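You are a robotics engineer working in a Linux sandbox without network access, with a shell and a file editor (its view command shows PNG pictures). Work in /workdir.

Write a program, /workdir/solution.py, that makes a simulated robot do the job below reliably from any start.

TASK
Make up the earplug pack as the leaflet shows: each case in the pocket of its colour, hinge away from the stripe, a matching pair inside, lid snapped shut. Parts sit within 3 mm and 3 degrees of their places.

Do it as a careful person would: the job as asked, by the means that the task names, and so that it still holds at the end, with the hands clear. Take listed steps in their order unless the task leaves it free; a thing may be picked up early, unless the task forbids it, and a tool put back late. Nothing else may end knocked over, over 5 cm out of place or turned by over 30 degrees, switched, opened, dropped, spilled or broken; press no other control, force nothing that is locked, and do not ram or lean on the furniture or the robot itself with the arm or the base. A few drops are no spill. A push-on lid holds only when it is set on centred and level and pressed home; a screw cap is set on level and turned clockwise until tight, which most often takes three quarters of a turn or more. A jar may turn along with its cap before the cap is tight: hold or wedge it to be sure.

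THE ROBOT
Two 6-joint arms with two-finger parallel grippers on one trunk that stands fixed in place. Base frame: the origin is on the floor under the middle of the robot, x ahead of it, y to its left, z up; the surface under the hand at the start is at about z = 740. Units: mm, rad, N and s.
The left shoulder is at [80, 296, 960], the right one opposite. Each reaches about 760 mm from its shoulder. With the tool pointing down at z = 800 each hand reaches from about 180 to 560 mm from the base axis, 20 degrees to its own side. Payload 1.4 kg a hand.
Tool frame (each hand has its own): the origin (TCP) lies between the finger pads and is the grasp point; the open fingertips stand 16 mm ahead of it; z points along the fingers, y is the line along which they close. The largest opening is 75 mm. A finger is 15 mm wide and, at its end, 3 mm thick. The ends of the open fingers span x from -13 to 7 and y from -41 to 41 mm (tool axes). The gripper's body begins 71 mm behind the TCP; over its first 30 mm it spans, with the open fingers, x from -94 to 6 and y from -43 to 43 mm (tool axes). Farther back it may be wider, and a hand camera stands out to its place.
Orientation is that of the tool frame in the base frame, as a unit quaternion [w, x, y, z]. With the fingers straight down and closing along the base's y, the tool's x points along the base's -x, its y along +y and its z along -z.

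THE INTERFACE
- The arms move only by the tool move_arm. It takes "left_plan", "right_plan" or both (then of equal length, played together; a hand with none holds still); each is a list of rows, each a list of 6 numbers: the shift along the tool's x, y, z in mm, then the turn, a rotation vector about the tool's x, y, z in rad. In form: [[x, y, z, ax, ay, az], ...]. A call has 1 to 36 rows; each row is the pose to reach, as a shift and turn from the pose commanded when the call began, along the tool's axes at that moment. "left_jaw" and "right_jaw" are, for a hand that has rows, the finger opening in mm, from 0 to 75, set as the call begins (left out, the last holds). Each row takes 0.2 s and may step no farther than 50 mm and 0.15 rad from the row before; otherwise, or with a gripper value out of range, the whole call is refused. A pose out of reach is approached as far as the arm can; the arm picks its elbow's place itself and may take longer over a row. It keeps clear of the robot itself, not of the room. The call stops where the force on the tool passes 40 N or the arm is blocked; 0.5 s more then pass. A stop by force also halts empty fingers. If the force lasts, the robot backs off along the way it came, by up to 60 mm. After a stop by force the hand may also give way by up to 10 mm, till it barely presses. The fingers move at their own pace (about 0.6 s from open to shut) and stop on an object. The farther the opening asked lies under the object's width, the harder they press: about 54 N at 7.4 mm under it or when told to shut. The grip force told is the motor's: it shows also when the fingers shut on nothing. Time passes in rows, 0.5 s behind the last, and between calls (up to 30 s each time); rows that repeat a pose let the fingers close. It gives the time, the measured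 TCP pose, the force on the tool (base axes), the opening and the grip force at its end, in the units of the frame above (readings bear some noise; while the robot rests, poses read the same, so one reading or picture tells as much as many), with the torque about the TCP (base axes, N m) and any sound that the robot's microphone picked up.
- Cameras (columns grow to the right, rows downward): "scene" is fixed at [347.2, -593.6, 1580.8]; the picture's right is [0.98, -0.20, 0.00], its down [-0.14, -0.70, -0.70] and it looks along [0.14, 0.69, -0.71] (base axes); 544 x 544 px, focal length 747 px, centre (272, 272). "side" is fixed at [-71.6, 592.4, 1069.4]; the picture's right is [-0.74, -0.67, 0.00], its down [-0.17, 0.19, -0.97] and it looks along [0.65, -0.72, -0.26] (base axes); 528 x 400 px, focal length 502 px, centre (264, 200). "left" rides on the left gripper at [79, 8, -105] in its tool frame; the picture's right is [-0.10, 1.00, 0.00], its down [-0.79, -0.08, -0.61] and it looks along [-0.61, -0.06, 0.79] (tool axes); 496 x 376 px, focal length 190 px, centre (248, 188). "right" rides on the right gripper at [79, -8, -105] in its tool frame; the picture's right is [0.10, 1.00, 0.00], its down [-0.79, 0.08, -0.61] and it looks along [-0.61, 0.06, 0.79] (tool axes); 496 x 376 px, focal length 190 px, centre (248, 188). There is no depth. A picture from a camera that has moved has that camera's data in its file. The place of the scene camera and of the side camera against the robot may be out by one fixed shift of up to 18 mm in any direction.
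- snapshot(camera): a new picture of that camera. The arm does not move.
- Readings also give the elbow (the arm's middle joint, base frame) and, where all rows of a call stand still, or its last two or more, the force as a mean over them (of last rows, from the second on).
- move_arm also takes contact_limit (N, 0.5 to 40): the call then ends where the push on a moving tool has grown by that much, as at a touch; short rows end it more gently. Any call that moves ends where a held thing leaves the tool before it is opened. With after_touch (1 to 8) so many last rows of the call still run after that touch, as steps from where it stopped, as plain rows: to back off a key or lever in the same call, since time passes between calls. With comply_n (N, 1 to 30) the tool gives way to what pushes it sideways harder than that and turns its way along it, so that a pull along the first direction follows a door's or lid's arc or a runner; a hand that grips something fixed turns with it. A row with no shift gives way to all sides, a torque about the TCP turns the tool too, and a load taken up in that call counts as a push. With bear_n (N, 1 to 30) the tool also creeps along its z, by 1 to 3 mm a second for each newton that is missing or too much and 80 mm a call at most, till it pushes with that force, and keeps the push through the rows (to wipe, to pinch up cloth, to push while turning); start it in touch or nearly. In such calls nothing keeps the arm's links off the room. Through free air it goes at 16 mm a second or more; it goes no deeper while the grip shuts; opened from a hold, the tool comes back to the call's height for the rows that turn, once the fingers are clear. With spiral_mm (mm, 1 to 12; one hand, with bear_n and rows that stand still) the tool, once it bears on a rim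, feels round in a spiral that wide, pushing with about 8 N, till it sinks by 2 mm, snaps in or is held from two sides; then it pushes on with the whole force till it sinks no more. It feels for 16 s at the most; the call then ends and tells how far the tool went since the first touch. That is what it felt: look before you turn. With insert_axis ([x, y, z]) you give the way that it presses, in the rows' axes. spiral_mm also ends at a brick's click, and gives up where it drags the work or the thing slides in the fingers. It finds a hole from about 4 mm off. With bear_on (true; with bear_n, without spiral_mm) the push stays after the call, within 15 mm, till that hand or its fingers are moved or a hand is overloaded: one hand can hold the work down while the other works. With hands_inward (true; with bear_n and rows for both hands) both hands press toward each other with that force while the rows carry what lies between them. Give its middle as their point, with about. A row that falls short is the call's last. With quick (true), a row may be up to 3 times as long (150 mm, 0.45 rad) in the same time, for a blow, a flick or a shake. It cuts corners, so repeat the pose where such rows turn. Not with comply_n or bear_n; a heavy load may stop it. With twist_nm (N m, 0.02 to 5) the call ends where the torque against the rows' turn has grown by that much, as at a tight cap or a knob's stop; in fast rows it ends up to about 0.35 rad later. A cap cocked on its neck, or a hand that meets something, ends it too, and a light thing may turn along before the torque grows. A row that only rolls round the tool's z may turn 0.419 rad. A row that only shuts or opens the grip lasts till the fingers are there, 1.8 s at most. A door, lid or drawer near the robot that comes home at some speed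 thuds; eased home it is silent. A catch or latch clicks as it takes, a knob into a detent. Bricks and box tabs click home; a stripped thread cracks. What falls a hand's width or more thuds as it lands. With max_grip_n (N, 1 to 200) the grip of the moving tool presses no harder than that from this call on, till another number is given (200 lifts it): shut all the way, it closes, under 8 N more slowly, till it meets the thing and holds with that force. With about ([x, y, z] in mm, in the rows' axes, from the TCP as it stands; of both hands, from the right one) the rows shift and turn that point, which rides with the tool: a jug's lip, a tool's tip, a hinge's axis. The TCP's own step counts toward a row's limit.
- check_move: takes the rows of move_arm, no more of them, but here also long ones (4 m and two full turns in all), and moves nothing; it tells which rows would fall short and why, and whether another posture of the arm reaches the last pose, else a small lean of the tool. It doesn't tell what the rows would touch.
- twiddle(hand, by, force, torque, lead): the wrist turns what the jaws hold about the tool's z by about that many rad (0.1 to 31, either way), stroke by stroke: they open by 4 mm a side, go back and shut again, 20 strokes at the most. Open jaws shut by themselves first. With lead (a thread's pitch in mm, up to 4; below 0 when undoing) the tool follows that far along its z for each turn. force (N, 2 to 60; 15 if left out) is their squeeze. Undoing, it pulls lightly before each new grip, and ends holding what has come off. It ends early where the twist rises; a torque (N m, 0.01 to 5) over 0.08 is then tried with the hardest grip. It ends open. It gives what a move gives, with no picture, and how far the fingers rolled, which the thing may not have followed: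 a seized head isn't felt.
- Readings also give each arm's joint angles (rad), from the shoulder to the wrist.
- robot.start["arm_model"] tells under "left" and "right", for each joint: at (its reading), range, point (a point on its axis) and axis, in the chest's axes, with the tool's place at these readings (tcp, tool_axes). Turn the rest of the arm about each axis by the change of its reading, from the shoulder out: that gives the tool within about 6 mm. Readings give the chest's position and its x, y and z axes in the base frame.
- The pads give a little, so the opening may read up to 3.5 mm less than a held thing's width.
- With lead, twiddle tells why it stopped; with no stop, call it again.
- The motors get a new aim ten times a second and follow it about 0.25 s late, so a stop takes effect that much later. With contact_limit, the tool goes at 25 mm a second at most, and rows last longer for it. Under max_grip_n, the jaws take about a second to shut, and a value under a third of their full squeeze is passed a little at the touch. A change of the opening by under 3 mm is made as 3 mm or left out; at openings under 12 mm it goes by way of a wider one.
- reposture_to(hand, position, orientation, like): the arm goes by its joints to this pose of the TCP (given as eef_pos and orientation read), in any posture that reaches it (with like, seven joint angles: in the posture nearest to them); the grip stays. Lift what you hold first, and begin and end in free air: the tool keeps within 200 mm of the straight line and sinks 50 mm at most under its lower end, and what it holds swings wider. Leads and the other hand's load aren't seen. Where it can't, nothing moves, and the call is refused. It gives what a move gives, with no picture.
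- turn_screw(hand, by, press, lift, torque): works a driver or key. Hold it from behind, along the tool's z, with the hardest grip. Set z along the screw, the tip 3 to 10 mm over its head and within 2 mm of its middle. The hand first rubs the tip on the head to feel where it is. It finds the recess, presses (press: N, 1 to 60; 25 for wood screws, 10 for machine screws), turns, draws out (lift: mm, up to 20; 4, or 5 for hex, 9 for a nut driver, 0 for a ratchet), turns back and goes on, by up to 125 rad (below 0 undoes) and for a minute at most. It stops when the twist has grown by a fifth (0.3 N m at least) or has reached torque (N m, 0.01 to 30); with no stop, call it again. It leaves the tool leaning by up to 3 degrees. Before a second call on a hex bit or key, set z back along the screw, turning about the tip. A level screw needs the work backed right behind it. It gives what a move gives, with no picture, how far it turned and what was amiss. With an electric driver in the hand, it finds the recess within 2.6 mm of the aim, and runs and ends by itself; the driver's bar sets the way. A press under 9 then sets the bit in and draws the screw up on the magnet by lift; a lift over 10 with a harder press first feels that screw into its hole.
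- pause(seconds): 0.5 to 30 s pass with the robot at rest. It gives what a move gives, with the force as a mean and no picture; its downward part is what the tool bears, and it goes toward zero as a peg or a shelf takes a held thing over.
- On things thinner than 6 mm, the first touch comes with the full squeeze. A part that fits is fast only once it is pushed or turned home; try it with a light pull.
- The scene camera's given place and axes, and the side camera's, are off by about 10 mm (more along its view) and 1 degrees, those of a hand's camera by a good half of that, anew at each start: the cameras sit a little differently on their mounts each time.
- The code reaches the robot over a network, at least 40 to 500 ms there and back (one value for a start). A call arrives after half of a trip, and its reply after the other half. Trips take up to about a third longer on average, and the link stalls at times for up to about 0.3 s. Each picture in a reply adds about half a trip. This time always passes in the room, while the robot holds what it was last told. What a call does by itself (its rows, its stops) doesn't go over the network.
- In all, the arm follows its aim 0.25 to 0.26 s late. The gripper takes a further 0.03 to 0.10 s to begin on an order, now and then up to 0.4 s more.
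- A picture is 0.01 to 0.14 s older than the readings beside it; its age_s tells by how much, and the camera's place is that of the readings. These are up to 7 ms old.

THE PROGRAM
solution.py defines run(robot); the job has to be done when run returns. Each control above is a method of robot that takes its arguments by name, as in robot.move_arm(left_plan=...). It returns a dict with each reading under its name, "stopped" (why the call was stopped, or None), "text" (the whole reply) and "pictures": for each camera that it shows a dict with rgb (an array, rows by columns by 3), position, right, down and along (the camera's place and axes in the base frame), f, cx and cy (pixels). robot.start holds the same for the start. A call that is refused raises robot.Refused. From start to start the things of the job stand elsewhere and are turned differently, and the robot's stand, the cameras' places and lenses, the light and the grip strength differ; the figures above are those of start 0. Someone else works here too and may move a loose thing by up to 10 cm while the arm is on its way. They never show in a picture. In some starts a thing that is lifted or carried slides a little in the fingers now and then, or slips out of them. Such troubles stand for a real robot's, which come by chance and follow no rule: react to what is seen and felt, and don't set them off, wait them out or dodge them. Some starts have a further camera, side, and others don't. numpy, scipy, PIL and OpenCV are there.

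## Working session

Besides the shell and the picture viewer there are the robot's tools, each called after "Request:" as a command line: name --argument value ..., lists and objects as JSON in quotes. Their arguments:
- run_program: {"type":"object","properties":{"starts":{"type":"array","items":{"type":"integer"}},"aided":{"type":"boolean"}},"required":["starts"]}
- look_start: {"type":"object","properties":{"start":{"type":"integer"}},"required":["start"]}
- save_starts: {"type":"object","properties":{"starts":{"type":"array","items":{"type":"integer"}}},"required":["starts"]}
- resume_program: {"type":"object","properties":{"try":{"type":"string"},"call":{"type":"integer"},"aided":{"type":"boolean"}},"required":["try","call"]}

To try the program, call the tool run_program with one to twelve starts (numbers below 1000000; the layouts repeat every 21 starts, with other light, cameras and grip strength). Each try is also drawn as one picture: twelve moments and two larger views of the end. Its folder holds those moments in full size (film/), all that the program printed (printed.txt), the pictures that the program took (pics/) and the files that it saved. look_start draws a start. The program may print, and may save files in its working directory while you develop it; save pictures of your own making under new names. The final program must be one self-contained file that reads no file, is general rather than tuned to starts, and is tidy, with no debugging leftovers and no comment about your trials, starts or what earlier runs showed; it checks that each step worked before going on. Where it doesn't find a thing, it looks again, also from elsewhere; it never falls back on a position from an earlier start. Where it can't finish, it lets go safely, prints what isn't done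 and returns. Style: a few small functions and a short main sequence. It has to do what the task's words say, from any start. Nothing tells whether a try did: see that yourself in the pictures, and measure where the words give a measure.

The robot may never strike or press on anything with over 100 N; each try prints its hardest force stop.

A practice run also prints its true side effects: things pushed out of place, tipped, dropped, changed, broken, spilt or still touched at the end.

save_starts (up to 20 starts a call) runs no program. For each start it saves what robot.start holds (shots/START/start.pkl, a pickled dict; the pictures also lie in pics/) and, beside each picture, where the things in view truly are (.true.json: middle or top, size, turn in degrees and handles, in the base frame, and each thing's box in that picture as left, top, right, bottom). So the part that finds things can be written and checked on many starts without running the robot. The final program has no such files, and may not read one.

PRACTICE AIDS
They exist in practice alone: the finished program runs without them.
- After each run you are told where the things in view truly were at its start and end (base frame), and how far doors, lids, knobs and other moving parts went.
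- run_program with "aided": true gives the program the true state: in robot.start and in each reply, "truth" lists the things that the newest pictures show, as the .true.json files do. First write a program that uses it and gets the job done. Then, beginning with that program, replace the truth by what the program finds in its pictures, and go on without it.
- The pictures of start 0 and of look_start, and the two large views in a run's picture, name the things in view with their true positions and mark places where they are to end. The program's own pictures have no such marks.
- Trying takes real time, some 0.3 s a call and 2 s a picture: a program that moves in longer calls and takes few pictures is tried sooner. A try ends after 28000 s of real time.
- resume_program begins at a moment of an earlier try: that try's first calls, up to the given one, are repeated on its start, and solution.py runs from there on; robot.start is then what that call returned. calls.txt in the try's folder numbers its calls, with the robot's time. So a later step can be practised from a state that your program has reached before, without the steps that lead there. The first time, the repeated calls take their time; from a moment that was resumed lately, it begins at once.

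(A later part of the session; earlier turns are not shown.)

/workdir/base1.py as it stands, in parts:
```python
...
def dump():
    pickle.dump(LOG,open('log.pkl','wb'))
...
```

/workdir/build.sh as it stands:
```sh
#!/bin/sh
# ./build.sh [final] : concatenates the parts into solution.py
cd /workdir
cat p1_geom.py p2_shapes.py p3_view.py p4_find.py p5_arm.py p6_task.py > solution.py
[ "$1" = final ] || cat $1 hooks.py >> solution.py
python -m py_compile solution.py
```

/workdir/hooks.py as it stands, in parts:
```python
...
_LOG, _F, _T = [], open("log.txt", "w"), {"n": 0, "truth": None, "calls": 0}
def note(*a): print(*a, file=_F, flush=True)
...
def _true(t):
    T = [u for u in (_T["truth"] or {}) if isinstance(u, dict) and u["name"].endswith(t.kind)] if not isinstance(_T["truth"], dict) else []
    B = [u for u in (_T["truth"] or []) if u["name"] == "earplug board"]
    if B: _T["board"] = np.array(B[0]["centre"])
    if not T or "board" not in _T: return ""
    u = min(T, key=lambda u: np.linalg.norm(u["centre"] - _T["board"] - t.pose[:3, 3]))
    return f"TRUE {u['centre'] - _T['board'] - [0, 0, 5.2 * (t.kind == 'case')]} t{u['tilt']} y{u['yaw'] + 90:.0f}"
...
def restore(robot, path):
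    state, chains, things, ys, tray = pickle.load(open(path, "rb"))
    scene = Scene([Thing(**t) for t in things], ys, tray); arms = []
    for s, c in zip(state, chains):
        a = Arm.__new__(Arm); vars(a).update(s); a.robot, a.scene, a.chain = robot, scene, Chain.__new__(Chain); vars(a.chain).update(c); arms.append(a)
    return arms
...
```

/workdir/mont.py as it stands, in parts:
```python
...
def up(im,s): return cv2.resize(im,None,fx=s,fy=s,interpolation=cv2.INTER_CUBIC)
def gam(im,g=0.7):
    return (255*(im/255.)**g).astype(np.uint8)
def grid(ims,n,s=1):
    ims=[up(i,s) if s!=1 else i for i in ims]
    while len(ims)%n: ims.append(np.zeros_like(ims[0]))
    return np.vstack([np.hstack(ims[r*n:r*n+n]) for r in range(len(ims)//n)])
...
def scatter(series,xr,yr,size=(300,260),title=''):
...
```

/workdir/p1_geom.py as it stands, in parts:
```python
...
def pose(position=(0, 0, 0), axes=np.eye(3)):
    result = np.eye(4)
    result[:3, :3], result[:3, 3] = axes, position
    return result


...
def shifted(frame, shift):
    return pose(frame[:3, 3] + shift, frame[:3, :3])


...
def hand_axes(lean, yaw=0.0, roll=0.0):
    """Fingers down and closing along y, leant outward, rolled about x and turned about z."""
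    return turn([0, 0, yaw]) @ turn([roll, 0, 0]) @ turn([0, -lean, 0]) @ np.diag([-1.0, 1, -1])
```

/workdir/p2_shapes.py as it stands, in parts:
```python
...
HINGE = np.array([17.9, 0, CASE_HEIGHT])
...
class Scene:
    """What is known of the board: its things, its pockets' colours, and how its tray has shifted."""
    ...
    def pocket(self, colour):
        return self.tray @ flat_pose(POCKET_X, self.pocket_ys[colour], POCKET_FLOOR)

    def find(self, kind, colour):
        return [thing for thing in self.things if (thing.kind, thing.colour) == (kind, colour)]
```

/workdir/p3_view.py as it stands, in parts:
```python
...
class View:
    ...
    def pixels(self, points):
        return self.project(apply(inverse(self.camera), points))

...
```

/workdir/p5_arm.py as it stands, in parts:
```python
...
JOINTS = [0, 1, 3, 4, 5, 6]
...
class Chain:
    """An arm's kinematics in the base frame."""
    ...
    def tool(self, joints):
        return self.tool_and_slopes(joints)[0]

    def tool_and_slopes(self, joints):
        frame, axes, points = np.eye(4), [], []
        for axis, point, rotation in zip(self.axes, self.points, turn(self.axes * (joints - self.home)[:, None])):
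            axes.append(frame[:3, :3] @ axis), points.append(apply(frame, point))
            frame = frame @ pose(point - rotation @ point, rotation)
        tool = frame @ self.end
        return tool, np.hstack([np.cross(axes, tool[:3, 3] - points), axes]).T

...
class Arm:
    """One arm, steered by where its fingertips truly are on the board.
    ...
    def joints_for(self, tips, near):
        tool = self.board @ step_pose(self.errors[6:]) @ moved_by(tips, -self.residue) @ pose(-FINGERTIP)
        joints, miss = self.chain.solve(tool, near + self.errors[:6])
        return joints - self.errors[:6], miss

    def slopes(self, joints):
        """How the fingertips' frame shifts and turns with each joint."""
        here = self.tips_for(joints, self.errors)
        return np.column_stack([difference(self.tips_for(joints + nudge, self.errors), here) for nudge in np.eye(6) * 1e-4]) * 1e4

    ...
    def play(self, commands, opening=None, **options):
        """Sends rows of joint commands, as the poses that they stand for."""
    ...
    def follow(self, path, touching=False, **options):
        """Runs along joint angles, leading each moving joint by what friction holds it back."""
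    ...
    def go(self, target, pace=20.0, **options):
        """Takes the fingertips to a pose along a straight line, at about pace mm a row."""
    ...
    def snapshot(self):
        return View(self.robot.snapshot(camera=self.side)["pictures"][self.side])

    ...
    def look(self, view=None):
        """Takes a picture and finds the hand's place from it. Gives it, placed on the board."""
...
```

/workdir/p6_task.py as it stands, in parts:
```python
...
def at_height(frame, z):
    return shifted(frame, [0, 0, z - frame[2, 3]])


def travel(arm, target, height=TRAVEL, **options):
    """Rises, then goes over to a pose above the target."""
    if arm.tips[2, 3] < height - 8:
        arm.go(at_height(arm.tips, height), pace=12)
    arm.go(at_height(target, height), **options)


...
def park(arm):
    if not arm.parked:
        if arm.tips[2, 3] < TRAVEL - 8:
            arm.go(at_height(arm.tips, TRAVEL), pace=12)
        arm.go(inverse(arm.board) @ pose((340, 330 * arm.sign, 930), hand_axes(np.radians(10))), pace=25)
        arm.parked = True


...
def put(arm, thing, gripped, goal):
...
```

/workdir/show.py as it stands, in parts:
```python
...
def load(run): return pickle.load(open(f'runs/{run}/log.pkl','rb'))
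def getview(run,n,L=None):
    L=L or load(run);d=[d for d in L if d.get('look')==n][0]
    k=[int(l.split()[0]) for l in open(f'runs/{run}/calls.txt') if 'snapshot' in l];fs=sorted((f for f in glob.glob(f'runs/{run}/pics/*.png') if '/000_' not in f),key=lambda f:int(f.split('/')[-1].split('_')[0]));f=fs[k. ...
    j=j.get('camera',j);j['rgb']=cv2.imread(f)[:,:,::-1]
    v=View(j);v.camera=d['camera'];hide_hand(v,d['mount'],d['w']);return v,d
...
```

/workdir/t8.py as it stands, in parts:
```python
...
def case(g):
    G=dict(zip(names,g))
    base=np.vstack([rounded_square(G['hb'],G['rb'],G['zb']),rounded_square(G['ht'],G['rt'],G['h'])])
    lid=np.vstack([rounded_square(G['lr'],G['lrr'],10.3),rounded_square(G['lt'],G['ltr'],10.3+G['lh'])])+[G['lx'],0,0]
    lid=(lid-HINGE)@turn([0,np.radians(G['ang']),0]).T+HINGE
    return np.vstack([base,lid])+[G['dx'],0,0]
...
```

View /workdir/runs/010_start5/film.png

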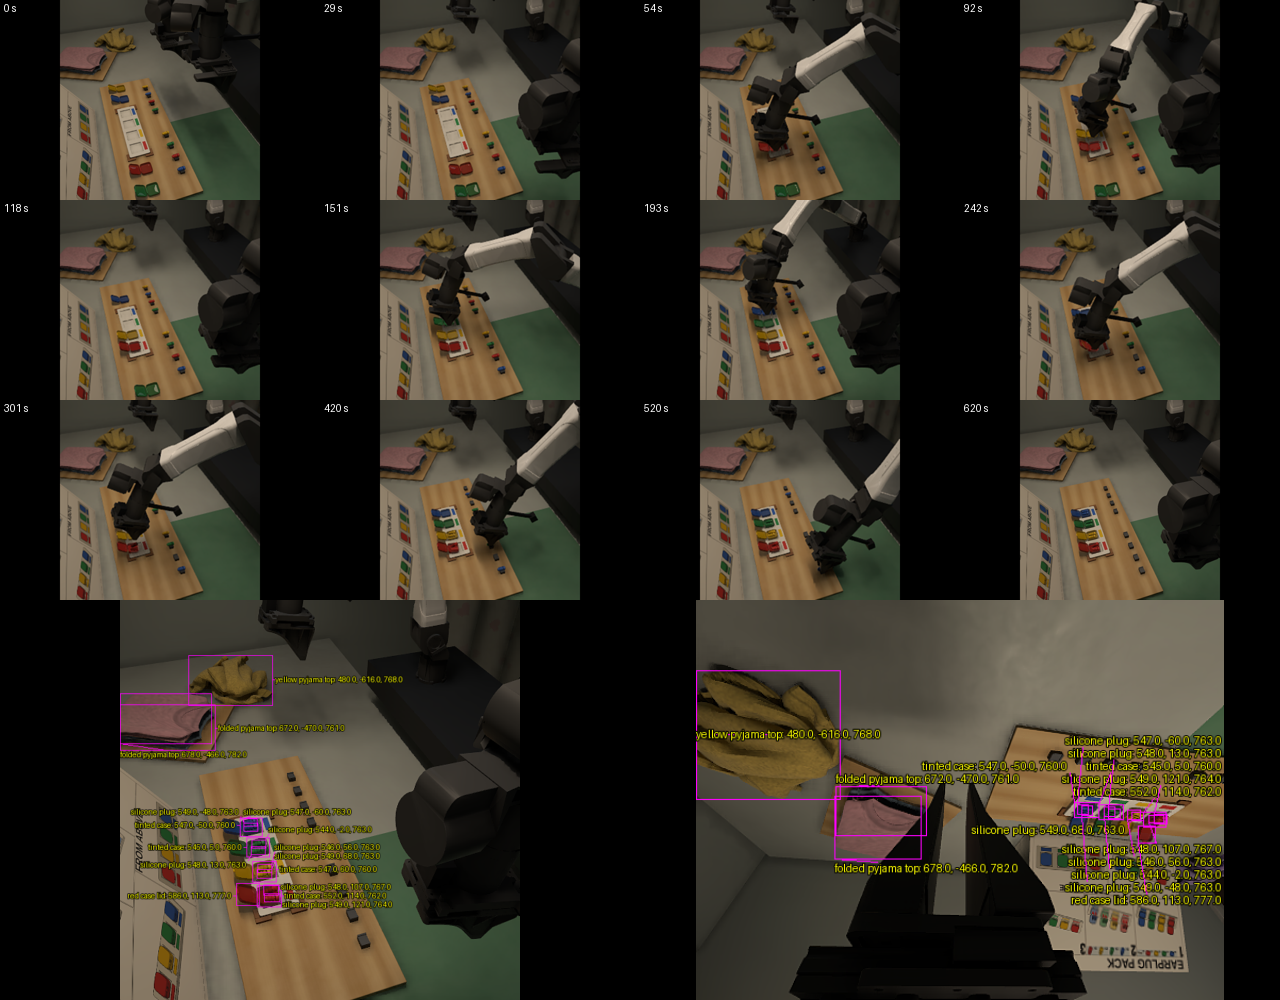

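```bash
cd /workdir && cat > e6.py <<'E'

KP = np.array([80, 80, 80, 20, 20, 10.0]) * 1e3
def along(arm, poses, **o):
    joints, path = arm.joints, []
    for p in poses:
        joints, miss = arm.joints_for(p, joints); path.append(joints)
    arm.follow(path, **o)
def shut_lid(arm, case):
    s = arm.sign
    base = arm.scene.pocket(case.colour)
    axes = hand_axes(np.radians(17), 0, -s * np.radians(45))
    def at(r, phi, y): return base @ pose(HINGE + [r * np.cos(np.radians(phi)), s * y, r * np.sin(np.radians(phi))], axes)
    travel(arm, at(30, -10, 26), opening=0, height=55)
    arm.look(); arm.robot.snapshot(camera="side"); _T["calls"] += 1
    arm.go(at(30, 5, 26), pace=10)
    arm.look()
    arm.go(at(30, -11, 11.5), pace=5)
    arm.look(); arm.robot.snapshot(camera="side"); _T["calls"] += 1
    for a, b in ((-11, 40), (40, 95), (95, 140)):
        along(arm, [at(np.interp(p, [-11, 60], [30, 25]), p, np.interp(p, [70, 120], [11.5, 4])) for p in np.linspace(a, b, 8)[1:]])
        arm.look(); note([(u["name"], u.get("centre"), u.get("tilt")) for u in _T["truth"] if case.colour in u["name"]], _true(case)); arm.robot.snapshot(camera="side"); _T["calls"] += 1
    target = base @ pose((-11, 0, 17), hand_axes(np.radians(22), -s * np.radians(15)))
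    arm.go(at_height(arm.tips, 45), pace=10)
    arm.go(at_height(target, 45))
    arm.look()
    arm.go(shifted(target, [0, 0, 6]), pace=8)
    arm.look()
    arm.go(target, pace=4, touching=True)
    arm.look(); note([(u["name"], u.get("centre"), u.get("tilt")) for u in _T["truth"] if case.colour in u["name"]], _true(case))
    q0, _ = arm.joints_for(shifted(target, [0, 0, -1]), arm.joints)
    J = arm.slopes(q0)[:3]
    for f in (3, 6, 10, 15, 20):
        cmd = q0 + J.T @ np.array([0, 0, -f]) / KP
        arm.play([cmd] * 4)
        note("text", arm.reading["text"][-200:])
        arm.look(); note([(u["name"], u.get("centre"), u.get("tilt")) for u in _T["truth"] if case.colour in u["name"]], _true(case))
    arm.play([q0] * 2)
    arm.go(at_height(arm.tips, 50), pace=10)
    arm.look()
def run(robot):
    arms = restore(robot, "/workdir/runs/010_start5/state339.pkl")
    scene = arms[0].scene
    for colour in ("blue", "green"):
        shut_lid(arms[1], scene.find("case", colour)[0])
    park(arms[1])
E
./build.sh e6.py; ls runs/010_start5/pics | head -5; tail -2 runs/010_start5/calls.txt | cut -c1-150
```

```text
000_left.json
000_left.png
000_right.json
000_right.png
000_scene.json
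338 614.5 s snapshot
339 619.6 s move_arm
```

Request:
resume_program --try "010_start5" --call 339 --aided true

```text
start 5: the program ran to its end; ended at 674 s after 35 calls; force stops 0; side effects: flanged blue is still touched; picture: runs/011_start5/film.png
truly, at the start (base frame, mm): tinted case middle [535.0, 195.0, 756.0], turned -90.0 degrees; silicone plug middle [438.0, -78.0, 766.0], turned -90.0 degrees; silicone plug middle [438.0, 186.0, 766.0], turned -90.0 degrees; tinted case middle [535.0, -205.0, 756.0], turned -90.0 degrees; silicone plug middle [438.0, 90.0, 766.0], turned -90.0 degrees; silicone plug middle [438.0, -174.0, 766.0], turned -90.0 degrees; tinted case middle [535.0, 265.0, 756.0], turned -90.0 degrees; silicone plug middle [438.0, 138.0, 766.0], turned -90.0 degrees; silicone plug middle [438.0, -30.0, 766.0], turned -90.0 degrees; tinted case middle [535.0, -135.0, 756.0], turned -90.0 degrees; silicone plug middle [438.0, -126.0, 766.0], turned -90.0 degrees; silicone plug middle [438.0, 234.0, 766.0], turned -90.0 degrees; earplug board middle [510.0, 30.0, 751.0], turned -90.0 degrees; blue case lid middle [571.0, -135.0, 767.0], turned to 146.3 degrees (shut 0.0, open 170.0); pack tray middle [540.0, 30.0, 755.0], turned -90.0 degrees; yellow case lid middle [571.0, -205.0, 767.0], turned to 146.3 degrees (shut 0.0, open 170.0)
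truly, at the end (base frame, mm): tinted case middle [551.0, 114.0, 762.0], turned -93.0 degrees; silicone plug middle [547.0, 107.0, 764.0], turned -93.0 degrees; silicone plug middle [548.0, 121.0, 764.0], turned -94.0 degrees; tinted case middle [546.0, 60.0, 760.0], turned -90.0 degrees; silicone plug middle [548.0, 68.0, 762.0], turned -92.0 degrees; silicone plug middle [545.0, 56.0, 762.0], turned -89.0 degrees; tinted case middle [544.0, 5.0, 760.0], turned -90.0 degrees; silicone plug middle [547.0, 13.0, 762.0], turned -90.0 degrees; silicone plug middle [543.0, -2.0, 762.0], turned -84.0 degrees; tinted case middle [544.0, -50.0, 760.0], turned -90.0 degrees; silicone plug middle [542.0, -53.0, 762.0], turned -92.0 degrees; silicone plug middle [544.0, -42.0, 762.0], turned -92.0 degrees; blue case lid middle [579.0, -51.0, 772.0], turned to 145.0 degrees (shut 0.0, open 170.0); green case lid middle [580.0, 5.0, 770.0], turned to 149.6 degrees (shut 0.0, open 170.0); pack tray middle [540.0, 31.0, 755.0], turned -90.0 degrees; earplug board middle [510.0, 31.0, 751.0], turned -90.0 degrees
truly, parts that move: blue case lid turns from 0 (shut) to 170 (open) degrees: 146.3 at the start, 6.8 to 149.2 on the way, 145 at the end; yellow case lid turns from 0 (shut) to 170 (open) degrees: 146.3 at the start, 146.3 to 149.4 on the way, 149.4 at the end; red case lid turns from 0 (shut) to 170 (open) degrees: 146.3 at the start, 146.3 to 149.7 on the way, 149.7 at the end; green case lid turns from 0 (shut) to 170 (open) degrees: 146.3 at the start, 146.3 to 149.6 on the way, 149.6 at the end
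   arm.play([q0] * 2)
    ~~~~~~~~^^^^^^^^^^
  File "solution.py", line 922, in play
    try: _play(self, commands, opening, **o)
         ~~~~~^^^^^^^^^^^^^^^^^^^^^^^^^^^^^^
  File "solution.py", line 643, in play
    self.reading, self.parked = self.robot.move_arm(**options), False
                                ~~~~~~~~~~~~~~~~~~~^^^^^^^^^^^
           ~~~~~~~~~~~~^^
Refused: row 1 steps farther than a row can; nothing moved
```

```bash
cd /workdir && cut -c1-230 runs/011_start5/log.txt | head -70; ls runs/011_start5/pics | tail -42 | grep png | tr '\n' ' '
```

```text
SHUT_LID right blue case
   1 r 23r (85.9,-108.7,55.3|r44.8 p17.7 y0.1) dq[ 301 1012 -849 -521 -637  669] miss[ 1  3 -6 13 -7 -3] w0.0 F[ 2  0 -1] 
   2 look (86.3,-109.3,55.0|r44.8 p17.8 y0.0) jump[ 0.4 -0.5 -0.3] sh 0.87 chi 1.1 tray[1.3 0.5]
   4 r 8r (87.2,-109.1,14.2|r44.8 p18.0 y0.7) dq[  2  76   8 -73  -7  -4] miss[  2 -10  11   7  -3   5] w0.0 F[ 3  0 -1] 
   5 look (87.8,-108.8,14.1|r44.8 p18.0 y0.6) jump[ 0.6  0.2 -0.1] sh 0.92 chi 1.7 tray[1.2 0.6]
   6 r 8r (80.6,-95.7,3.6|r44.6 p15.9 y-1.0) dq[ 28  13   2 -24   8  33] miss[  2   0 -13  -1  -5  -1] w0.0 F[2 0 0] 
   7 look (80.3,-95.3,3.0|r44.6 p16.0 y-0.9) jump[-0.3  0.4 -0.6] sh 0.90 chi 1.7 tray[1.1 0.5]
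   9 r 11r (71.9,-94.6,21.4|r44.6 p15.7 y-1.1) dq[  4 -93  78   0  -3   4] miss[  0 -17   1   0  -4  -1] w0.0 F[ 6  0 -2] 
  10 look (72.8,-95.6,21.0|r44.6 p15.5 y-1.3) jump[ 0.8 -1.1 -0.4] sh 0.90 chi 2.4 tray[1.1 0.4]
[('blue case lid', [578.0, -49.0, 776.0], None)] TRUE [ 34.  -82.    4.8] t2 y2
  12 r 11r (49.4,-91.1,32.0|r44.8 p16.2 y-0.7) dq[  18 -132  198  -96    5   17] miss[  1  -8 -10   7  -2   0] w0.0 F[ 1  0 -2] 
  13 look (49.4,-91.0,32.6|r44.8 p16.3 y-0.7) jump[0.  0.2 0.6] sh 0.90 chi 1.1 tray[0.6 0.5]
[('blue case lid', [555.0, -51.0, 783.0], None)] TRUE [ 34.  -81.    3.8] t0 y-1
  15 r 11r (33.5,-86.9,26.3|r44.9 p16.1 y-0.7) dq[ 15 -47 113 -83   6  14] miss[ 1 -8  3 -6  2  0] w0.0 F[4 0 0] 
  16 look (33.4,-86.9,25.9|r44.9 p16.0 y-0.8) jump[-0.1 -0.  -0.3] sh 0.89 chi 1.0 tray[0.4 0.5]
[('blue case lid', [544.0, -50.0, 773.0], None)] TRUE [ 34.  -81.    3.8] t0 y0
  18 r 6r (34.8,-86.5,47.3|r45.0 p16.7 y-0.3) dq[  0 -41  -6  47   0   0] miss[ 0  4 -1  6  0  0] w0.0 F[1 0 0] 
  19 r 21r (25.4,-82.1,46.4|r0.2 p22.0 y14.8) dq[ 263   55 -357  497  717 -333] miss[ 1  1  5 -5  2 -2] w0.0 F[ 1 -1  0] 
  20 look (24.8,-81.7,47.1|r0.3 p22.0 y14.9) jump[-0.6  0.4  0.7] sh 0.93 chi 1.0 tray[0.3 0.5]
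  21 r 7r (24.5,-83.6,23.2|r-0.2 p21.7 y15.1) dq[  2  28  30 -57   6  -2] miss[ 2 -4 -5  4  0  4] w0.0 F[ 0  0 -1] 
  22 look (24.6,-82.3,23.9|r-0.1 p21.8 y15.1) jump[0.  1.3 0.7] sh 0.91 chi 1.9 tray[0.4 0.6]
  23 r 6r (24.6,-82.2,20.7|r-0.1 p21.9 y15.0) dq[  0   3   8 -16   0   3] miss[ 0  2 -4  0  0  1] w0.0 F[-2 -1  1] 
  24 look (23.5,-82.5,20.7|r-0.1 p21.9 y15.0) jump[-1.1 -0.2  0. ] sh 0.94 chi 2.2 tray[0.4 0.8]
[('blue case lid', [579.0, -50.0, 772.0], None)] TRUE [ 34.  -81.    3.8] t0 y0
  25 r 4r (22.4,-84.3,18.5|r-0.2 p21.5 y14.9) dq[-1 27  1  7 -2  0] miss[ 1 23  1  3 -2  0] w0.0 F[-7 -3  1] 
text 
right_elbow: [278.2, -185.1, 1096.0]
right joints allow a turn about the tool's z of: [1.745, -2.269]
chest position: [0.1, 0.0, 960.0]
chest axes: [[1.0, 0.0, 0.0], [0.0, 1.0, 0.0], [0.0, 0.0, 1.0]]
  26 look (22.4,-83.0,19.2|r-0.2 p21.6 y15.0) jump[0.  1.3 0.8] sh 0.93 chi 2.7 tray[-0.1  0.8]
[('blue case lid', [579.0, -50.0, 772.0], None)] TRUE [ 34.  -81.    3.8] t0 y0
  27 r 4r (21.3,-82.4,17.2|r-0.2 p21.4 y15.1) dq[ 1 43 12 11 -3  0] miss[-1 40 10 13 -3  0] w0.0 F[2 1 5] 
text elbow: [278.0, -185.0, 1094.9]
right joints allow a turn about the tool's z of: [1.745, -2.269]
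chest position: [0.1, 0.0, 960.0]
chest axes: [[1.0, 0.0, 0.0001], [0.0, 1.0, 0.0], [-0.0001, 0.0, 1.0]]
  28 look (22.0,-83.1,17.7|r-0.2 p21.5 y15.0) jump[ 0.7 -0.7  0.5] sh 0.93 chi 1.7 tray[-0.3  0.8]
[('blue case lid', [579.0, -50.0, 772.0], None)] TRUE [ 34.  -81.    3.8] t0 y0
  29 r 4r (22.2,-84.2,16.7|r-0.2 p21.4 y14.9) dq[-1 66 24 22 -4  0] miss[ 1 64 24 22 -4  0] w0.0 F[-2 -1  7] 
text elbow: [278.0, -185.0, 1094.9]
right joints allow a turn about the tool's z of: [1.745, -2.269]
chest position: [0.0, 0.0, 960.0]
chest axes: [[1.0, 0.0, 0.0001], [0.0, 1.0, 0.0], [-0.0001, 0.0, 1.0]]
  30 look (22.0,-83.1,17.5|r-0.2 p21.5 y15.0) jump[-0.1  1.1  0.9] sh 0.92 chi 2.5 tray[-0.4  0.8]
[('blue case lid', [579.0, -50.0, 772.0], None)] TRUE [ 34.  -81.    3.8] t0 y0
  31 r 4r (21.9,-83.2,17.1|r-0.2 p21.5 y15.0) dq[ 1 96 42 34 -5  0] miss[ 1 96 40 36 -5  0] w0.0 F[ 1  1 15] 
text lbow: [278.9, -184.8, 1094.9]
right joints allow a turn about the tool's z of: [1.745, -2.269]
chest position: [-0.1, 0.0, 960.0]
chest axes: [[1.0, 0.0, 0.0003], [0.0, 1.0, 0.0], [-0.0003, 0.0, 1.0]]
  32 look (22.0,-83.1,17.4|r-0.2 p21.6 y15.0) jump[0.1 0.1 0.3] sh 0.93 chi 2.2 tray[-0.4  0.8]
[('blue case lid', [579.0, -50.0, 772.0], None)] TRUE [ 34.  -81.    3.8] t0 y0
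  33 r 4r (21.2,-82.3,16.4|r-0.2 p21.5 y15.1) dq[  2 129  59  48  -6   0] miss[  0 127  59  48  -6   0] w0.0 F[-1 -1 18] 
text lbow: [278.9, -184.0, 1094.0]
right joints allow a turn about the tool's z of: [1.745, -2.269]
chest position: [-0.2, 0.0, 960.0]
chest axes: [[1.0, 0.0, 0.0004], [0.0, 1.0, 0.0], [-0.0004, 0.0, 1.0]]
  34 look (22.0,-83.0,17.3|r-0.2 p21.6 y15.0) jump[ 0.8 -0.7  0.9] sh 0.93 chi 2.4 tray[-0.4  0.9]
[('blue case lid', [579.0, -51.0, 772.0], None)] TRUE [ 34.  -81.    3.8] t0 y0
  35 r 2r (22.0,-83.0,17.3|r-0.2 p21.6 y15.0) dq[ -1  -3 -14   0  -1   0] miss[ -1  -3 -14   0  -1   0] w0.0 F[-1 -1 18] 
Traceback (most recent call last):
  File "solution.py", line 985, in run
    try: _run(robot)
         ~~~~^^^^^^^
  File "solution.py", line 907, in run
    shut_lid(arms[1], scene.find("case", colour)[0])
    ~~~~~~~~^^^^^^^^^^^^^^^^^^^^^^^^^^^^^^^^^^^^^^^^
  File "solution.py", line 968, in g
    try: return f(*a, **k)
389_right.png 390_side.png 392_right.png 394_right.png 395_side.png 397_right.png 398_side.png 400_right.png 401_side.png 404_right.png 405_side.png 408_right.png 410_right.png 412_right.png 414_right.png 416_right.png 418_right.png 420_right.png 422_right.png 
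```

```bash
cd /workdir && rm -f v/a.png && cat mont.py && python - <<'E'
import cv2,numpy as np
from mont import *
p='runs/011_start5/pics/'
ims=[cv2.imread(p+f'{n}_right.png')[120:330,130:370] for n in (392,394,397,400,404,408)]
cv2.imwrite('v/a.png',grid([gam(up(i,2),.7) for i in ims],3))
E
```

```text
import sys,pickle,cv2,numpy as np
def up(im,s): return cv2.resize(im,None,fx=s,fy=s,interpolation=cv2.INTER_CUBIC)
def gam(im,g=0.7):
    return (255*(im/255.)**g).astype(np.uint8)
def grid(ims,n,s=1):
    ims=[up(i,s) if s!=1 else i for i in ims]
    while len(ims)%n: ims.append(np.zeros_like(ims[0]))
    return np.vstack([np.hstack(ims[r*n:r*n+n]) for r in range(len(ims)//n)])
def pics(run,cam=None):
    L=pickle.load(open(f'runs/{run}/log.pkl','rb'))
    return [(d,p) for d in L[1:] for c,p in d.get('pictures',{}).items() if cam in(None,c)]
def scatter(series,xr,yr,size=(300,260),title=''):
    W,H=size;im=np.full((H,W,3),255,np.uint8)
    f=lambda x,y:(int((x-xr[0])/(xr[1]-xr[0])*W),int(H-(y-yr[0])/(yr[1]-yr[0])*H))
    for r,ax in((xr,0),(yr,1)):
        st=10**np.floor(np.log10((r[1]-r[0])/3));st*=[1,2,5][int(np.searchsorted([9,18],(r[1]-r[0])/st))]
        for v in np.arange(np.ceil(r[0]/st),r[1]/st)*st:
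            c=(120,120,120) if abs(v)<1e-9 else (225,225,225)
            if ax==0: cv2.line(im,f(v,yr[0]),f(v,yr[1]),c);cv2.putText(im,'%g'%v,(f(v,0)[0],H-3),0,0.3,(0,0,0))
            else: cv2.line(im,f(xr[0],v),f(xr[1],v),c);cv2.putText(im,'%g'%v,(1,f(0,v)[1]),0,0.3,(0,0,0))
    for (x,y),c in zip(series,[(255,0,0),(0,0,255),(0,150,0),(200,0,200),(0,160,200),(0,0,0)]*3):
        for a,b in zip(x,y): cv2.circle(im,f(a,b),2,c,-1)
    cv2.putText(im,title,(30,12),0,0.45,(0,0,0));cv2.rectangle(im,(0,0),(W-1,H-1),(0,0,0))
    return im
```

View /workdir/v/a.png

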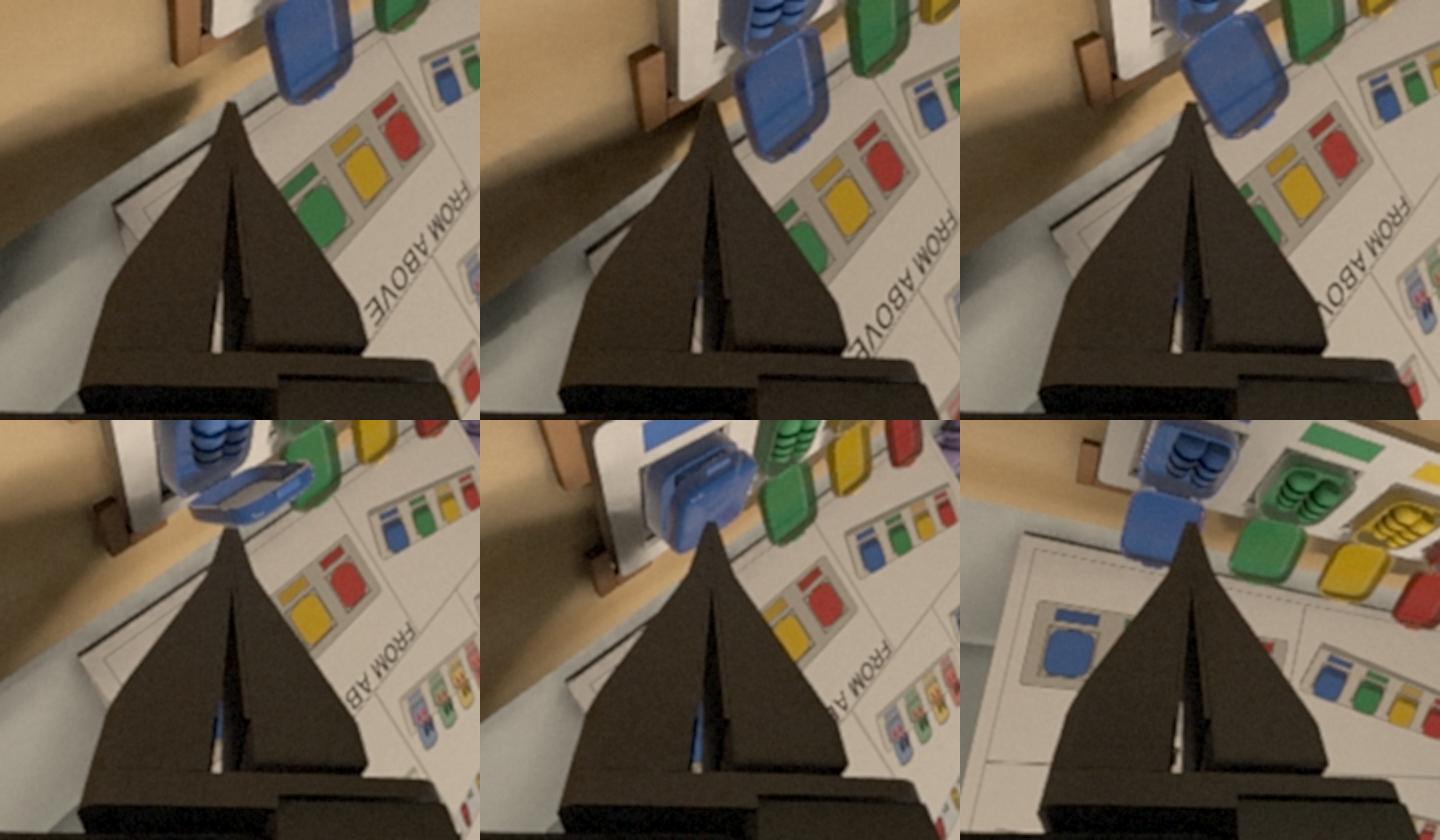

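```bash
cd /workdir && cat lead.py; cat > t11.py <<'E'
from dev import *
exec(open('p5_arm.py').read())
from show import load
for run,i in (('010_start5',5),('010_start4',4),('009_start0',0)):
  s=pickle.load(open(f'shots/{i}/start.pkl','rb'));L=load(run)
  for side in('left','right'):
    ch=Chain(s['arm_model'][side],s['chest position'])
    print(run,side,'FK-read',ch.tool(np.array(s[side+'_joint angles'])[JOINTS])[:3,3]-s[side+'_eef_pos'])
    R=[]
    for d in L:
        if d.get('side')==side and 'cmd' in d and len(d['cmd'])>8:
            c=d['cmd'];w=np.sign(c[-4]-c[-6]);big=abs(c[-4]-c[-6])>.004
            R.append(np.r_[d['q'][2],np.where(big,w,0),(c[-2]-d['q'])*1e3])
    R=np.array(R)
    for j in (0,1,2,3,4):
        o=''
        for lo,hi in((0,.9),(.9,1.3),(1.3,3)):
            for w in(-1,1):
                m=(R[:,0]>lo)&(R[:,0]<hi)&(R[:,1+j]==w)
                o+=f'{R[m,7+j].mean():6.1f}±{R[m,7+j].std():4.1f}({m.sum():2d})' if m.sum() else ' '*15
            o+=' |'
        print('  J',j+1,o)
E
python t11.py
```

```text
from dev import *
runs=sys.argv[1:];R=[]
for r in runs:
  for f in glob.glob(f'runs/{r}*/log.pkl'):
    for d in pickle.load(open(f,'rb')):
        if 'cmd' in d and len(d['cmd'])>4 and d['q'][2]>.45 and d['tips'][2,3]>13:
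            R.append((d['side'],d['cmd'][-1]-d['q0'],d['cmd'][-2]-d['q'],d['q'],d['cmd'][-2]-d['cmd'][-1],np.hypot(d['tips'][0,3]+450,d['tips'][1,3]+30-300*(1 if d['side']=='left' else -1))))
ims=[]
for j in range(6):
    S=[]
    for side in('left','right'):
        for big in(1,0):
            Q=[r for r in R if r[0]==side and abs(r[4][j])>.004 and (abs(r[1][j])>.02)==big]
            S.append(([r[5] for r in Q],[r[2][j]*1e3 for r in Q]))
    ims.append(scatter(S,(350,650),(-42,42),title=f'J{j+1}',size=(330,300)))
cv2.imwrite('v/a.png',grid(ims,3))
010_start5 left FK-read [ 0.    0.26 -0.  ]
  J 1                   8.3± 0.7( 3) |  -6.5± 1.2( 3)   5.4± 3.6( 2) |  -5.9± 1.8( 6)   8.5± 2.5( 7) |
  J 2                  24.3± 1.6( 3) |                 20.0± 0.7( 5) | -22.2± 4.8( 6)  18.0± 7.6( 9) |
  J 3   -5.5± 7.9( 3)                |  -6.6± 4.3( 5)                | -13.9± 5.0(10)  12.9± 2.9( 5) |
  J 4                   8.1± 5.7( 3) |                 10.2± 1.9( 4) | -22.3± 2.5( 8)  13.6± 3.5( 7) |
  J 5                  16.4± 0.2( 3) |  -9.6± 2.4( 2)  14.5± 1.4( 3) | -12.7± 2.2( 5)  17.1± 2.8( 6) |
010_start5 right FK-read [-0.01 -0.3  -0.38]
  J 1   -9.7± 0.0( 1)   8.0± 1.5( 2) | -10.9± 0.0( 1)   1.9± 4.9( 2) |  -5.6± 2.2( 6)   7.0± 1.4( 5) |
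  J 2                  24.5±14.1( 3) | -34.2± 0.0( 1)  34.2± 5.2( 3) | -14.7± 3.6( 5)  23.9± 4.3( 7) |
  J 3   -6.9±26.9( 3)                | -25.8±10.8( 4)                | -19.8± 4.5( 9)   5.2± 5.1( 3) |
  J 4                   5.0±14.1( 3) |                 14.7± 6.3( 4) | -14.8± 5.3( 5)  11.9± 3.7( 6) |
  J 5   -8.1± 0.0( 1)  13.0± 2.7( 2) |                 13.8± 1.0( 2) |  -9.3± 0.7( 5)  14.6± 1.0( 5) |
010_start4 left FK-read [0.05 0.57 0.2 ]
  J 1                   3.9± 0.0( 1) |  -5.9± 0.0( 1)   0.1± 4.0( 3) | -10.4± 2.4( 4)   5.0± 2.3( 3) |
  J 2  -40.6± 0.0( 1)  31.6± 0.0( 1) | -35.9± 3.5( 2)  24.9± 5.7( 3) | -17.2± 3.4( 4)  21.9± 3.1( 5) |
  J 3  -17.6± 7.7( 2)                | -14.9±10.5( 5)                | -13.0± 5.1( 6)   9.5± 5.8( 3) |
  J 4                  15.6± 7.6( 2) |                 14.6± 5.8( 5) | -15.9± 1.4( 4)  13.4± 5.2( 5) |
  J 5                  14.6± 0.0( 1) |   4.3± 0.0( 1)  15.0± 0.1( 2) | -12.9± 0.5( 4)  15.7± 0.8( 3) |
010_start4 right FK-read [0.25 0.13 0.33]
  J 1                                |  -7.6± 0.6( 2)   6.2± 0.0( 1) |  -7.5± 3.8( 4)   4.3± 0.9( 3) |
  J 2                                | -24.0± 0.0( 1)  19.6± 4.7( 3) | -22.9± 7.1( 4)  20.5± 3.4( 7) |
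  J 3                                | -10.3± 3.5( 3)   0.3± 0.0( 1) | -14.1± 3.6( 5)  10.6± 4.7( 5) |
  J 4                                |  -7.0± 0.0( 1)   6.4± 1.5( 3) | -12.3± 4.8( 7)   9.7± 2.3( 4) |
  J 5                                | -12.7± 0.6( 2)  11.9± 2.1( 2) |  -7.3± 8.2( 6)  12.3± 0.4( 3) |
009_start0 left FK-read [-0.08 -0.39 -0.21]
  J 1                                |  -4.3± 0.0( 1)   6.6± 0.0( 2) |  -6.7± 1.1( 3)   4.3± 0.0( 1) |
  J 2                                | -32.1± 0.0( 1)  22.7± 5.8( 3) | -26.1± 6.4( 4)  25.6± 0.5( 3) |
  J 3                                | -17.9± 4.0( 3)  21.5± 0.0( 1) | -17.6± 0.4( 2)  10.4± 2.5( 4) |
  J 4                                | -20.2± 0.0( 1)  13.8± 4.5( 3) | -17.1± 2.1( 3)  14.4± 1.1( 3) |
  J 5                                | -12.1± 0.0( 1)  12.2± 0.7( 2) | -11.8± 0.3( 3)   9.9± 0.7( 2) |
009_start0 right FK-read [-0.35 -0.24  0.41]
  J 1                                |                  6.6± 0.0( 1) |                               |
  J 2                                |                 23.9± 0.0( 1) |                               |
  J 3                                | -22.5± 0.0( 1)                |                               |
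  J 4                                |                 11.4± 0.0( 1) |                               |
  J 5                                |                               |                               |
```

```bash
cd /workdir
cat > e7.py <<'E'

def run(robot):
    scene = Scene(); out = []
    arm = Arm(robot, "right", scene)
    for elbow, p in ((0, (548, 30, 830)), (1, (545, -60, 830))):
        arm.go(pose(p, hand_axes(np.radians(35 if elbow == 0 else 30))))
        q0 = arm.joints
        for j in (1, 2, 3):
            for d in list(range(0, 60, 5)) + list(range(60, -60, -5)) + list(range(-60, 25, 5)) + [0]:
                c = q0.copy(); c[j] += d * 1e-3
                arm.play([c] * 2)
                r = arm.reading
                out.append((elbow, j, d, c, arm.joints, r["right_force"], r["right_wrist_torque"], r["right_eef_pos"], r["right_orientation"], r["clock"]))
    pickle.dump(out, open("out.pkl", "wb"))
E
./build.sh e7.py
```

```text
(no output)
```

Request:
run_program --starts '[5]'

```text
start 5: the program ran to its end; ended at 444 s after 326 calls; force stops 0; side effects: none; picture: runs/012_start5/film.png
truly, at the start (base frame, mm): tinted case middle [535.0, 195.0, 756.0], turned -90.0 degrees; silicone plug middle [438.0, -78.0, 766.0], turned -90.0 degrees; silicone plug middle [438.0, 186.0, 766.0], turned -90.0 degrees; tinted case middle [535.0, -205.0, 756.0], turned -90.0 degrees; silicone plug middle [438.0, 90.0, 766.0], turned -90.0 degrees; silicone plug middle [438.0, -174.0, 766.0], turned -90.0 degrees; tinted case middle [535.0, 265.0, 756.0], turned -90.0 degrees; silicone plug middle [438.0, 138.0, 766.0], turned -90.0 degrees; silicone plug middle [438.0, -30.0, 766.0], turned -90.0 degrees; tinted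 case middle [535.0, -135.0, 756.0], turned -90.0 degrees; silicone plug middle [438.0, -126.0, 766.0], turned -90.0 degrees; silicone plug middle [438.0, 234.0, 766.0], turned -90.0 degrees; earplug board middle [510.0, 30.0, 751.0], turned -90.0 degrees; blue case lid middle [571.0, -135.0, 767.0], turned to 146.3 degrees (shut 0.0, open 170.0); pack tray middle [540.0, 30.0, 755.0], turned -90.0 degrees; yellow case lid middle [571.0, -205.0, 767.0], turned to 146.3 degrees (shut 0.0, open 170.0)
truly, at the end (base frame, mm): tinted case middle [535.0, 195.0, 756.0], turned -90.0 degrees; silicone plug middle [438.0, -78.0, 766.0], turned -90.0 degrees; silicone plug middle [438.0, 186.0, 766.0], turned -90.0 degrees; tinted case middle [535.0, -205.0, 756.0], turned -90.0 degrees; silicone plug middle [438.0, 90.0, 766.0], turned -90.0 degrees; silicone plug middle [438.0, -174.0, 766.0], turned -90.0 degrees; tinted case middle [535.0, 265.0, 756.0], turned -90.0 degrees; silicone plug middle [438.0, 138.0, 766.0], turned -90.0 degrees; silicone plug middle [438.0, -30.0, 766.0], turned -90.0 degrees; tinted case middle [535.0, -135.0, 756.0], turned -90.0 degrees; silicone plug middle [438.0, -126.0, 766.0], turned -90.0 degrees; silicone plug middle [438.0, 234.0, 766.0], turned -90.0 degrees; blue case lid middle [571.0, -135.0, 767.0], turned to 146.3 degrees (shut 0.0, open 170.0); pack tray middle [540.0, 30.0, 755.0], turned -90.0 degrees; earplug board middle [510.0, 30.0, 751.0], turned -90.0 degrees; yellow case lid middle [571.0, -205.0, 767.0], turned to 146.3 degrees (shut 0.0, open 170.0)
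truly, parts that move: blue case lid turns from 0 (shut) to 170 (open) degrees: 146.3 at the start, 146.3 to 146.3 on the way, 146.3 at the end; yellow case lid turns from 0 (shut) to 170 (open) degrees: 146.3 at the start, 146.3 to 146.3 on the way, 146.3 at the end; red case lid turns from 0 (shut) to 170 (open) degrees: 146.3 at the start, 146.3 to 146.3 on the way, 146.3 at the end
```

```bash
cd /workdir && rm -f v/a.png && cat > t12.py <<'E'
from dev import *
exec(open('p5_arm.py').read())
O=pickle.load(open('runs/012_start5/out.pkl','rb'));s=pickle.load(open('shots/5/start.pkl','rb'))
ch=Chain(s['arm_model']['right'],s['chest position']);ims=[]
for e in(0,1):
    for j in(1,2,3):
        Q=[o for o in O if o[0]==e and o[1]==j];q0=Q[0][3]
        t=np.arange(len(Q));S=[(t,[o[2] for o in Q])]+[(t,[(o[4][k]-q0[k])*1e3 for o in Q]) for k in(1,2,3)]
        ims.append(scatter(S,(0,56),(-65,65),size=(420,380),title=f'J{j+1} elbow {q0[2]:.2f}'))
cv2.imwrite('v/a.png',grid(ims,3))
X=np.array([o[3]-o[4] for o in O]);Y=np.array([ch.tool_and_slopes(o[4])[1].T@np.r_[o[5],np.array(o[6])*1e3] for o in O])/1e3
for j in range(6):
    A=np.c_[X[:,j],np.ones(len(X))];b=np.linalg.lstsq(A,Y[:,j],rcond=None)[0];print(j+1,b,np.std(Y[:,j]-A@b),np.std(X[:,j])*1e3)
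print(np.std([ch.tool(o[4])[:3,3]-o[7] for o in O],axis=0),np.mean([ch.tool(o[4])[:3,3]-o[7] for o in O],axis=0))
E
python t12.py
```

```text
1 [39.59 -0.09] 0.3518103221883474 0.7762084893638599
2 [-6.97  0.2 ] 0.9144974250753586 13.991961842057943
3 [-48.38   0.72] 1.383623822748451 7.115281377495387
4 [-43.05   0.17] 1.1143458018444072 7.683027487274663
5 [-94.56   0.04] 0.12171302576927985 0.07832455271881561
6 [-15.02  -0.04] 0.13037825262382075 0.5374537194340139
[0.27 0.28 0.37] [ 0.11 -0.03  0.03]
```

View /workdir/v/a.png

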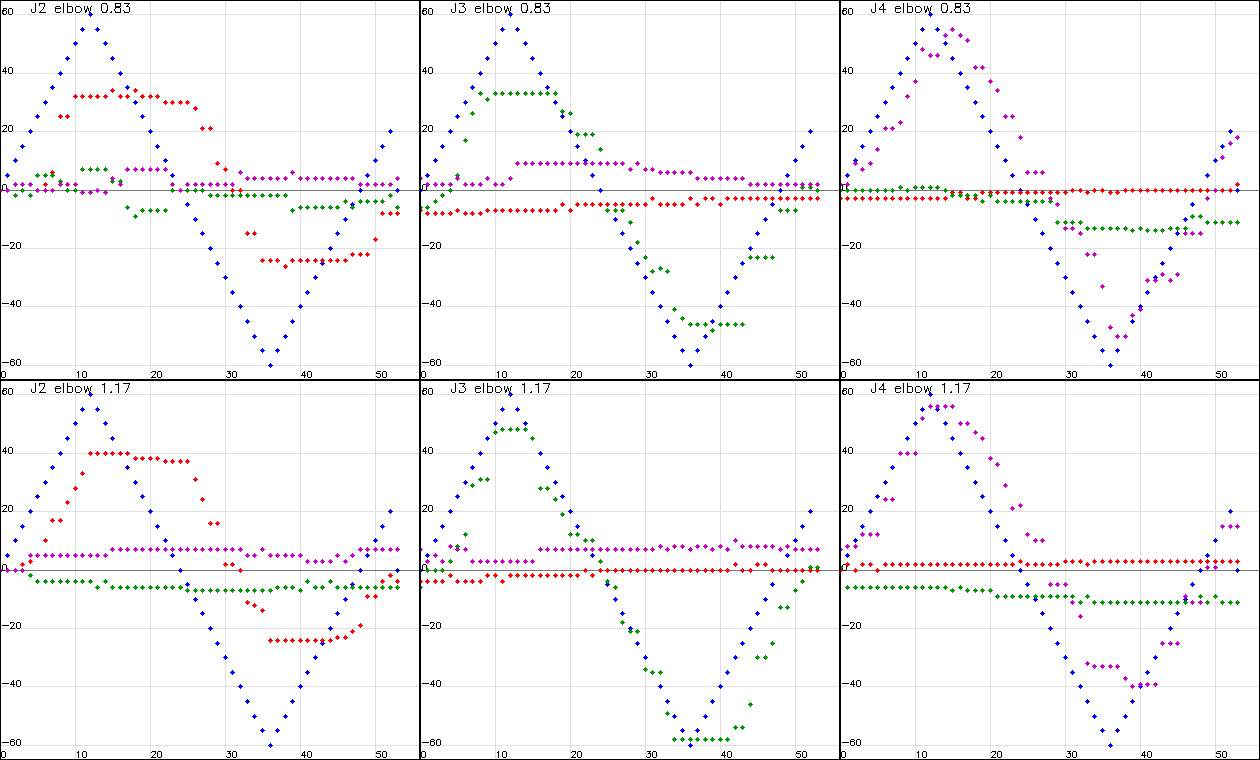

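```bash
cd /workdir && rm -f v/a.png
grep -n "plug (.*TRUE" runs/010_start5/log.txt | awk -F: '{print $1}' >/dev/null; python - <<'E'
import re
t=open('/workdir/runs/010_start5/log.txt').read().split('\n')
for i,l in enumerate(t):
    if (l.startswith('PICK') or l.startswith('PARK')) and 'plug' in t[i-1]: print(t[i-2][:45],t[i-1][-45:])
E
```

```text
       spot green plug (-70.4,-67.7,5.7|r0.0  plug (-71.4,204.3,14.5|r0.0 p-0.0 y-1.7) 0.77
       spot green plug (-72.0,-59.7,14.5|r-0. plug (-72.1,-156.4,14.5|r-0.0 p0.0 y3.9) 0.77
 137 look (35.3,88.7,48.1|r-0.4 p26.7 y0.1) j 147 sh 0.08 ov 0.11 TRUE [39. 88. 13.] t8 y-2
 164 look (33.1,75.6,49.1|r-1.0 p26.9 y0.6) j 47 sh 0.45 ov 0.25 TRUE [40. 76. 16.] t24 y-5
 195 look (24.9,33.4,48.8|r-0.3 p25.4 y-0.5)  147 sh 0.22 ov 0.16 TRUE [37. 28. 12.] t45 y9
 223 look (33.0,22.4,49.1|r0.9 p37.4 y-0.3) j 147 sh 0.57 ov 0.39 TRUE [36. 20. 12.] t45 y0
 244 look (31.2,-20.7,46.2|r-0.0 p25.1 y-0.2) 7 sh 0.58 ov 0.06 TRUE [ 37. -21.  12.] t0 y3
 278 look (23.9,-33.1,46.8|r-0.2 p24.0 y-0.5)  sh 0.44 ov 0.21 TRUE [ 34. -34.  12.] t0 y-1
 301 look (33.9,-78.4,46.9|r-0.4 p35.8 y-0.0)  sh 0.41 ov 0.46 TRUE [ 37. -80.  12.] t45 y2
 338 look (26.9,-87.8,44.5|r0.3 p26.4 y-0.1)  h 0.34 ov 0.27 TRUE [ 37. -91.  12.] t90 y264
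```

```bash
cd /workdir && cat > t13.py <<'E'
from show import *
ims=[]
for n in (137,164,195,223,244,278,301,338):
    v,d=getview('010_start5',n)
    c=v.pixels([35,d['tips'][1,3],12]).astype(int)
    ims.append(gam(up(v.rgb[c[1]-28:c[1]+28,c[0]-30:c[0]+30,::-1].astype(np.uint8),5),.7))
cv2.imwrite('v/a.png',grid(ims,4))
E
python t13.py
```

```text
(no output)
```

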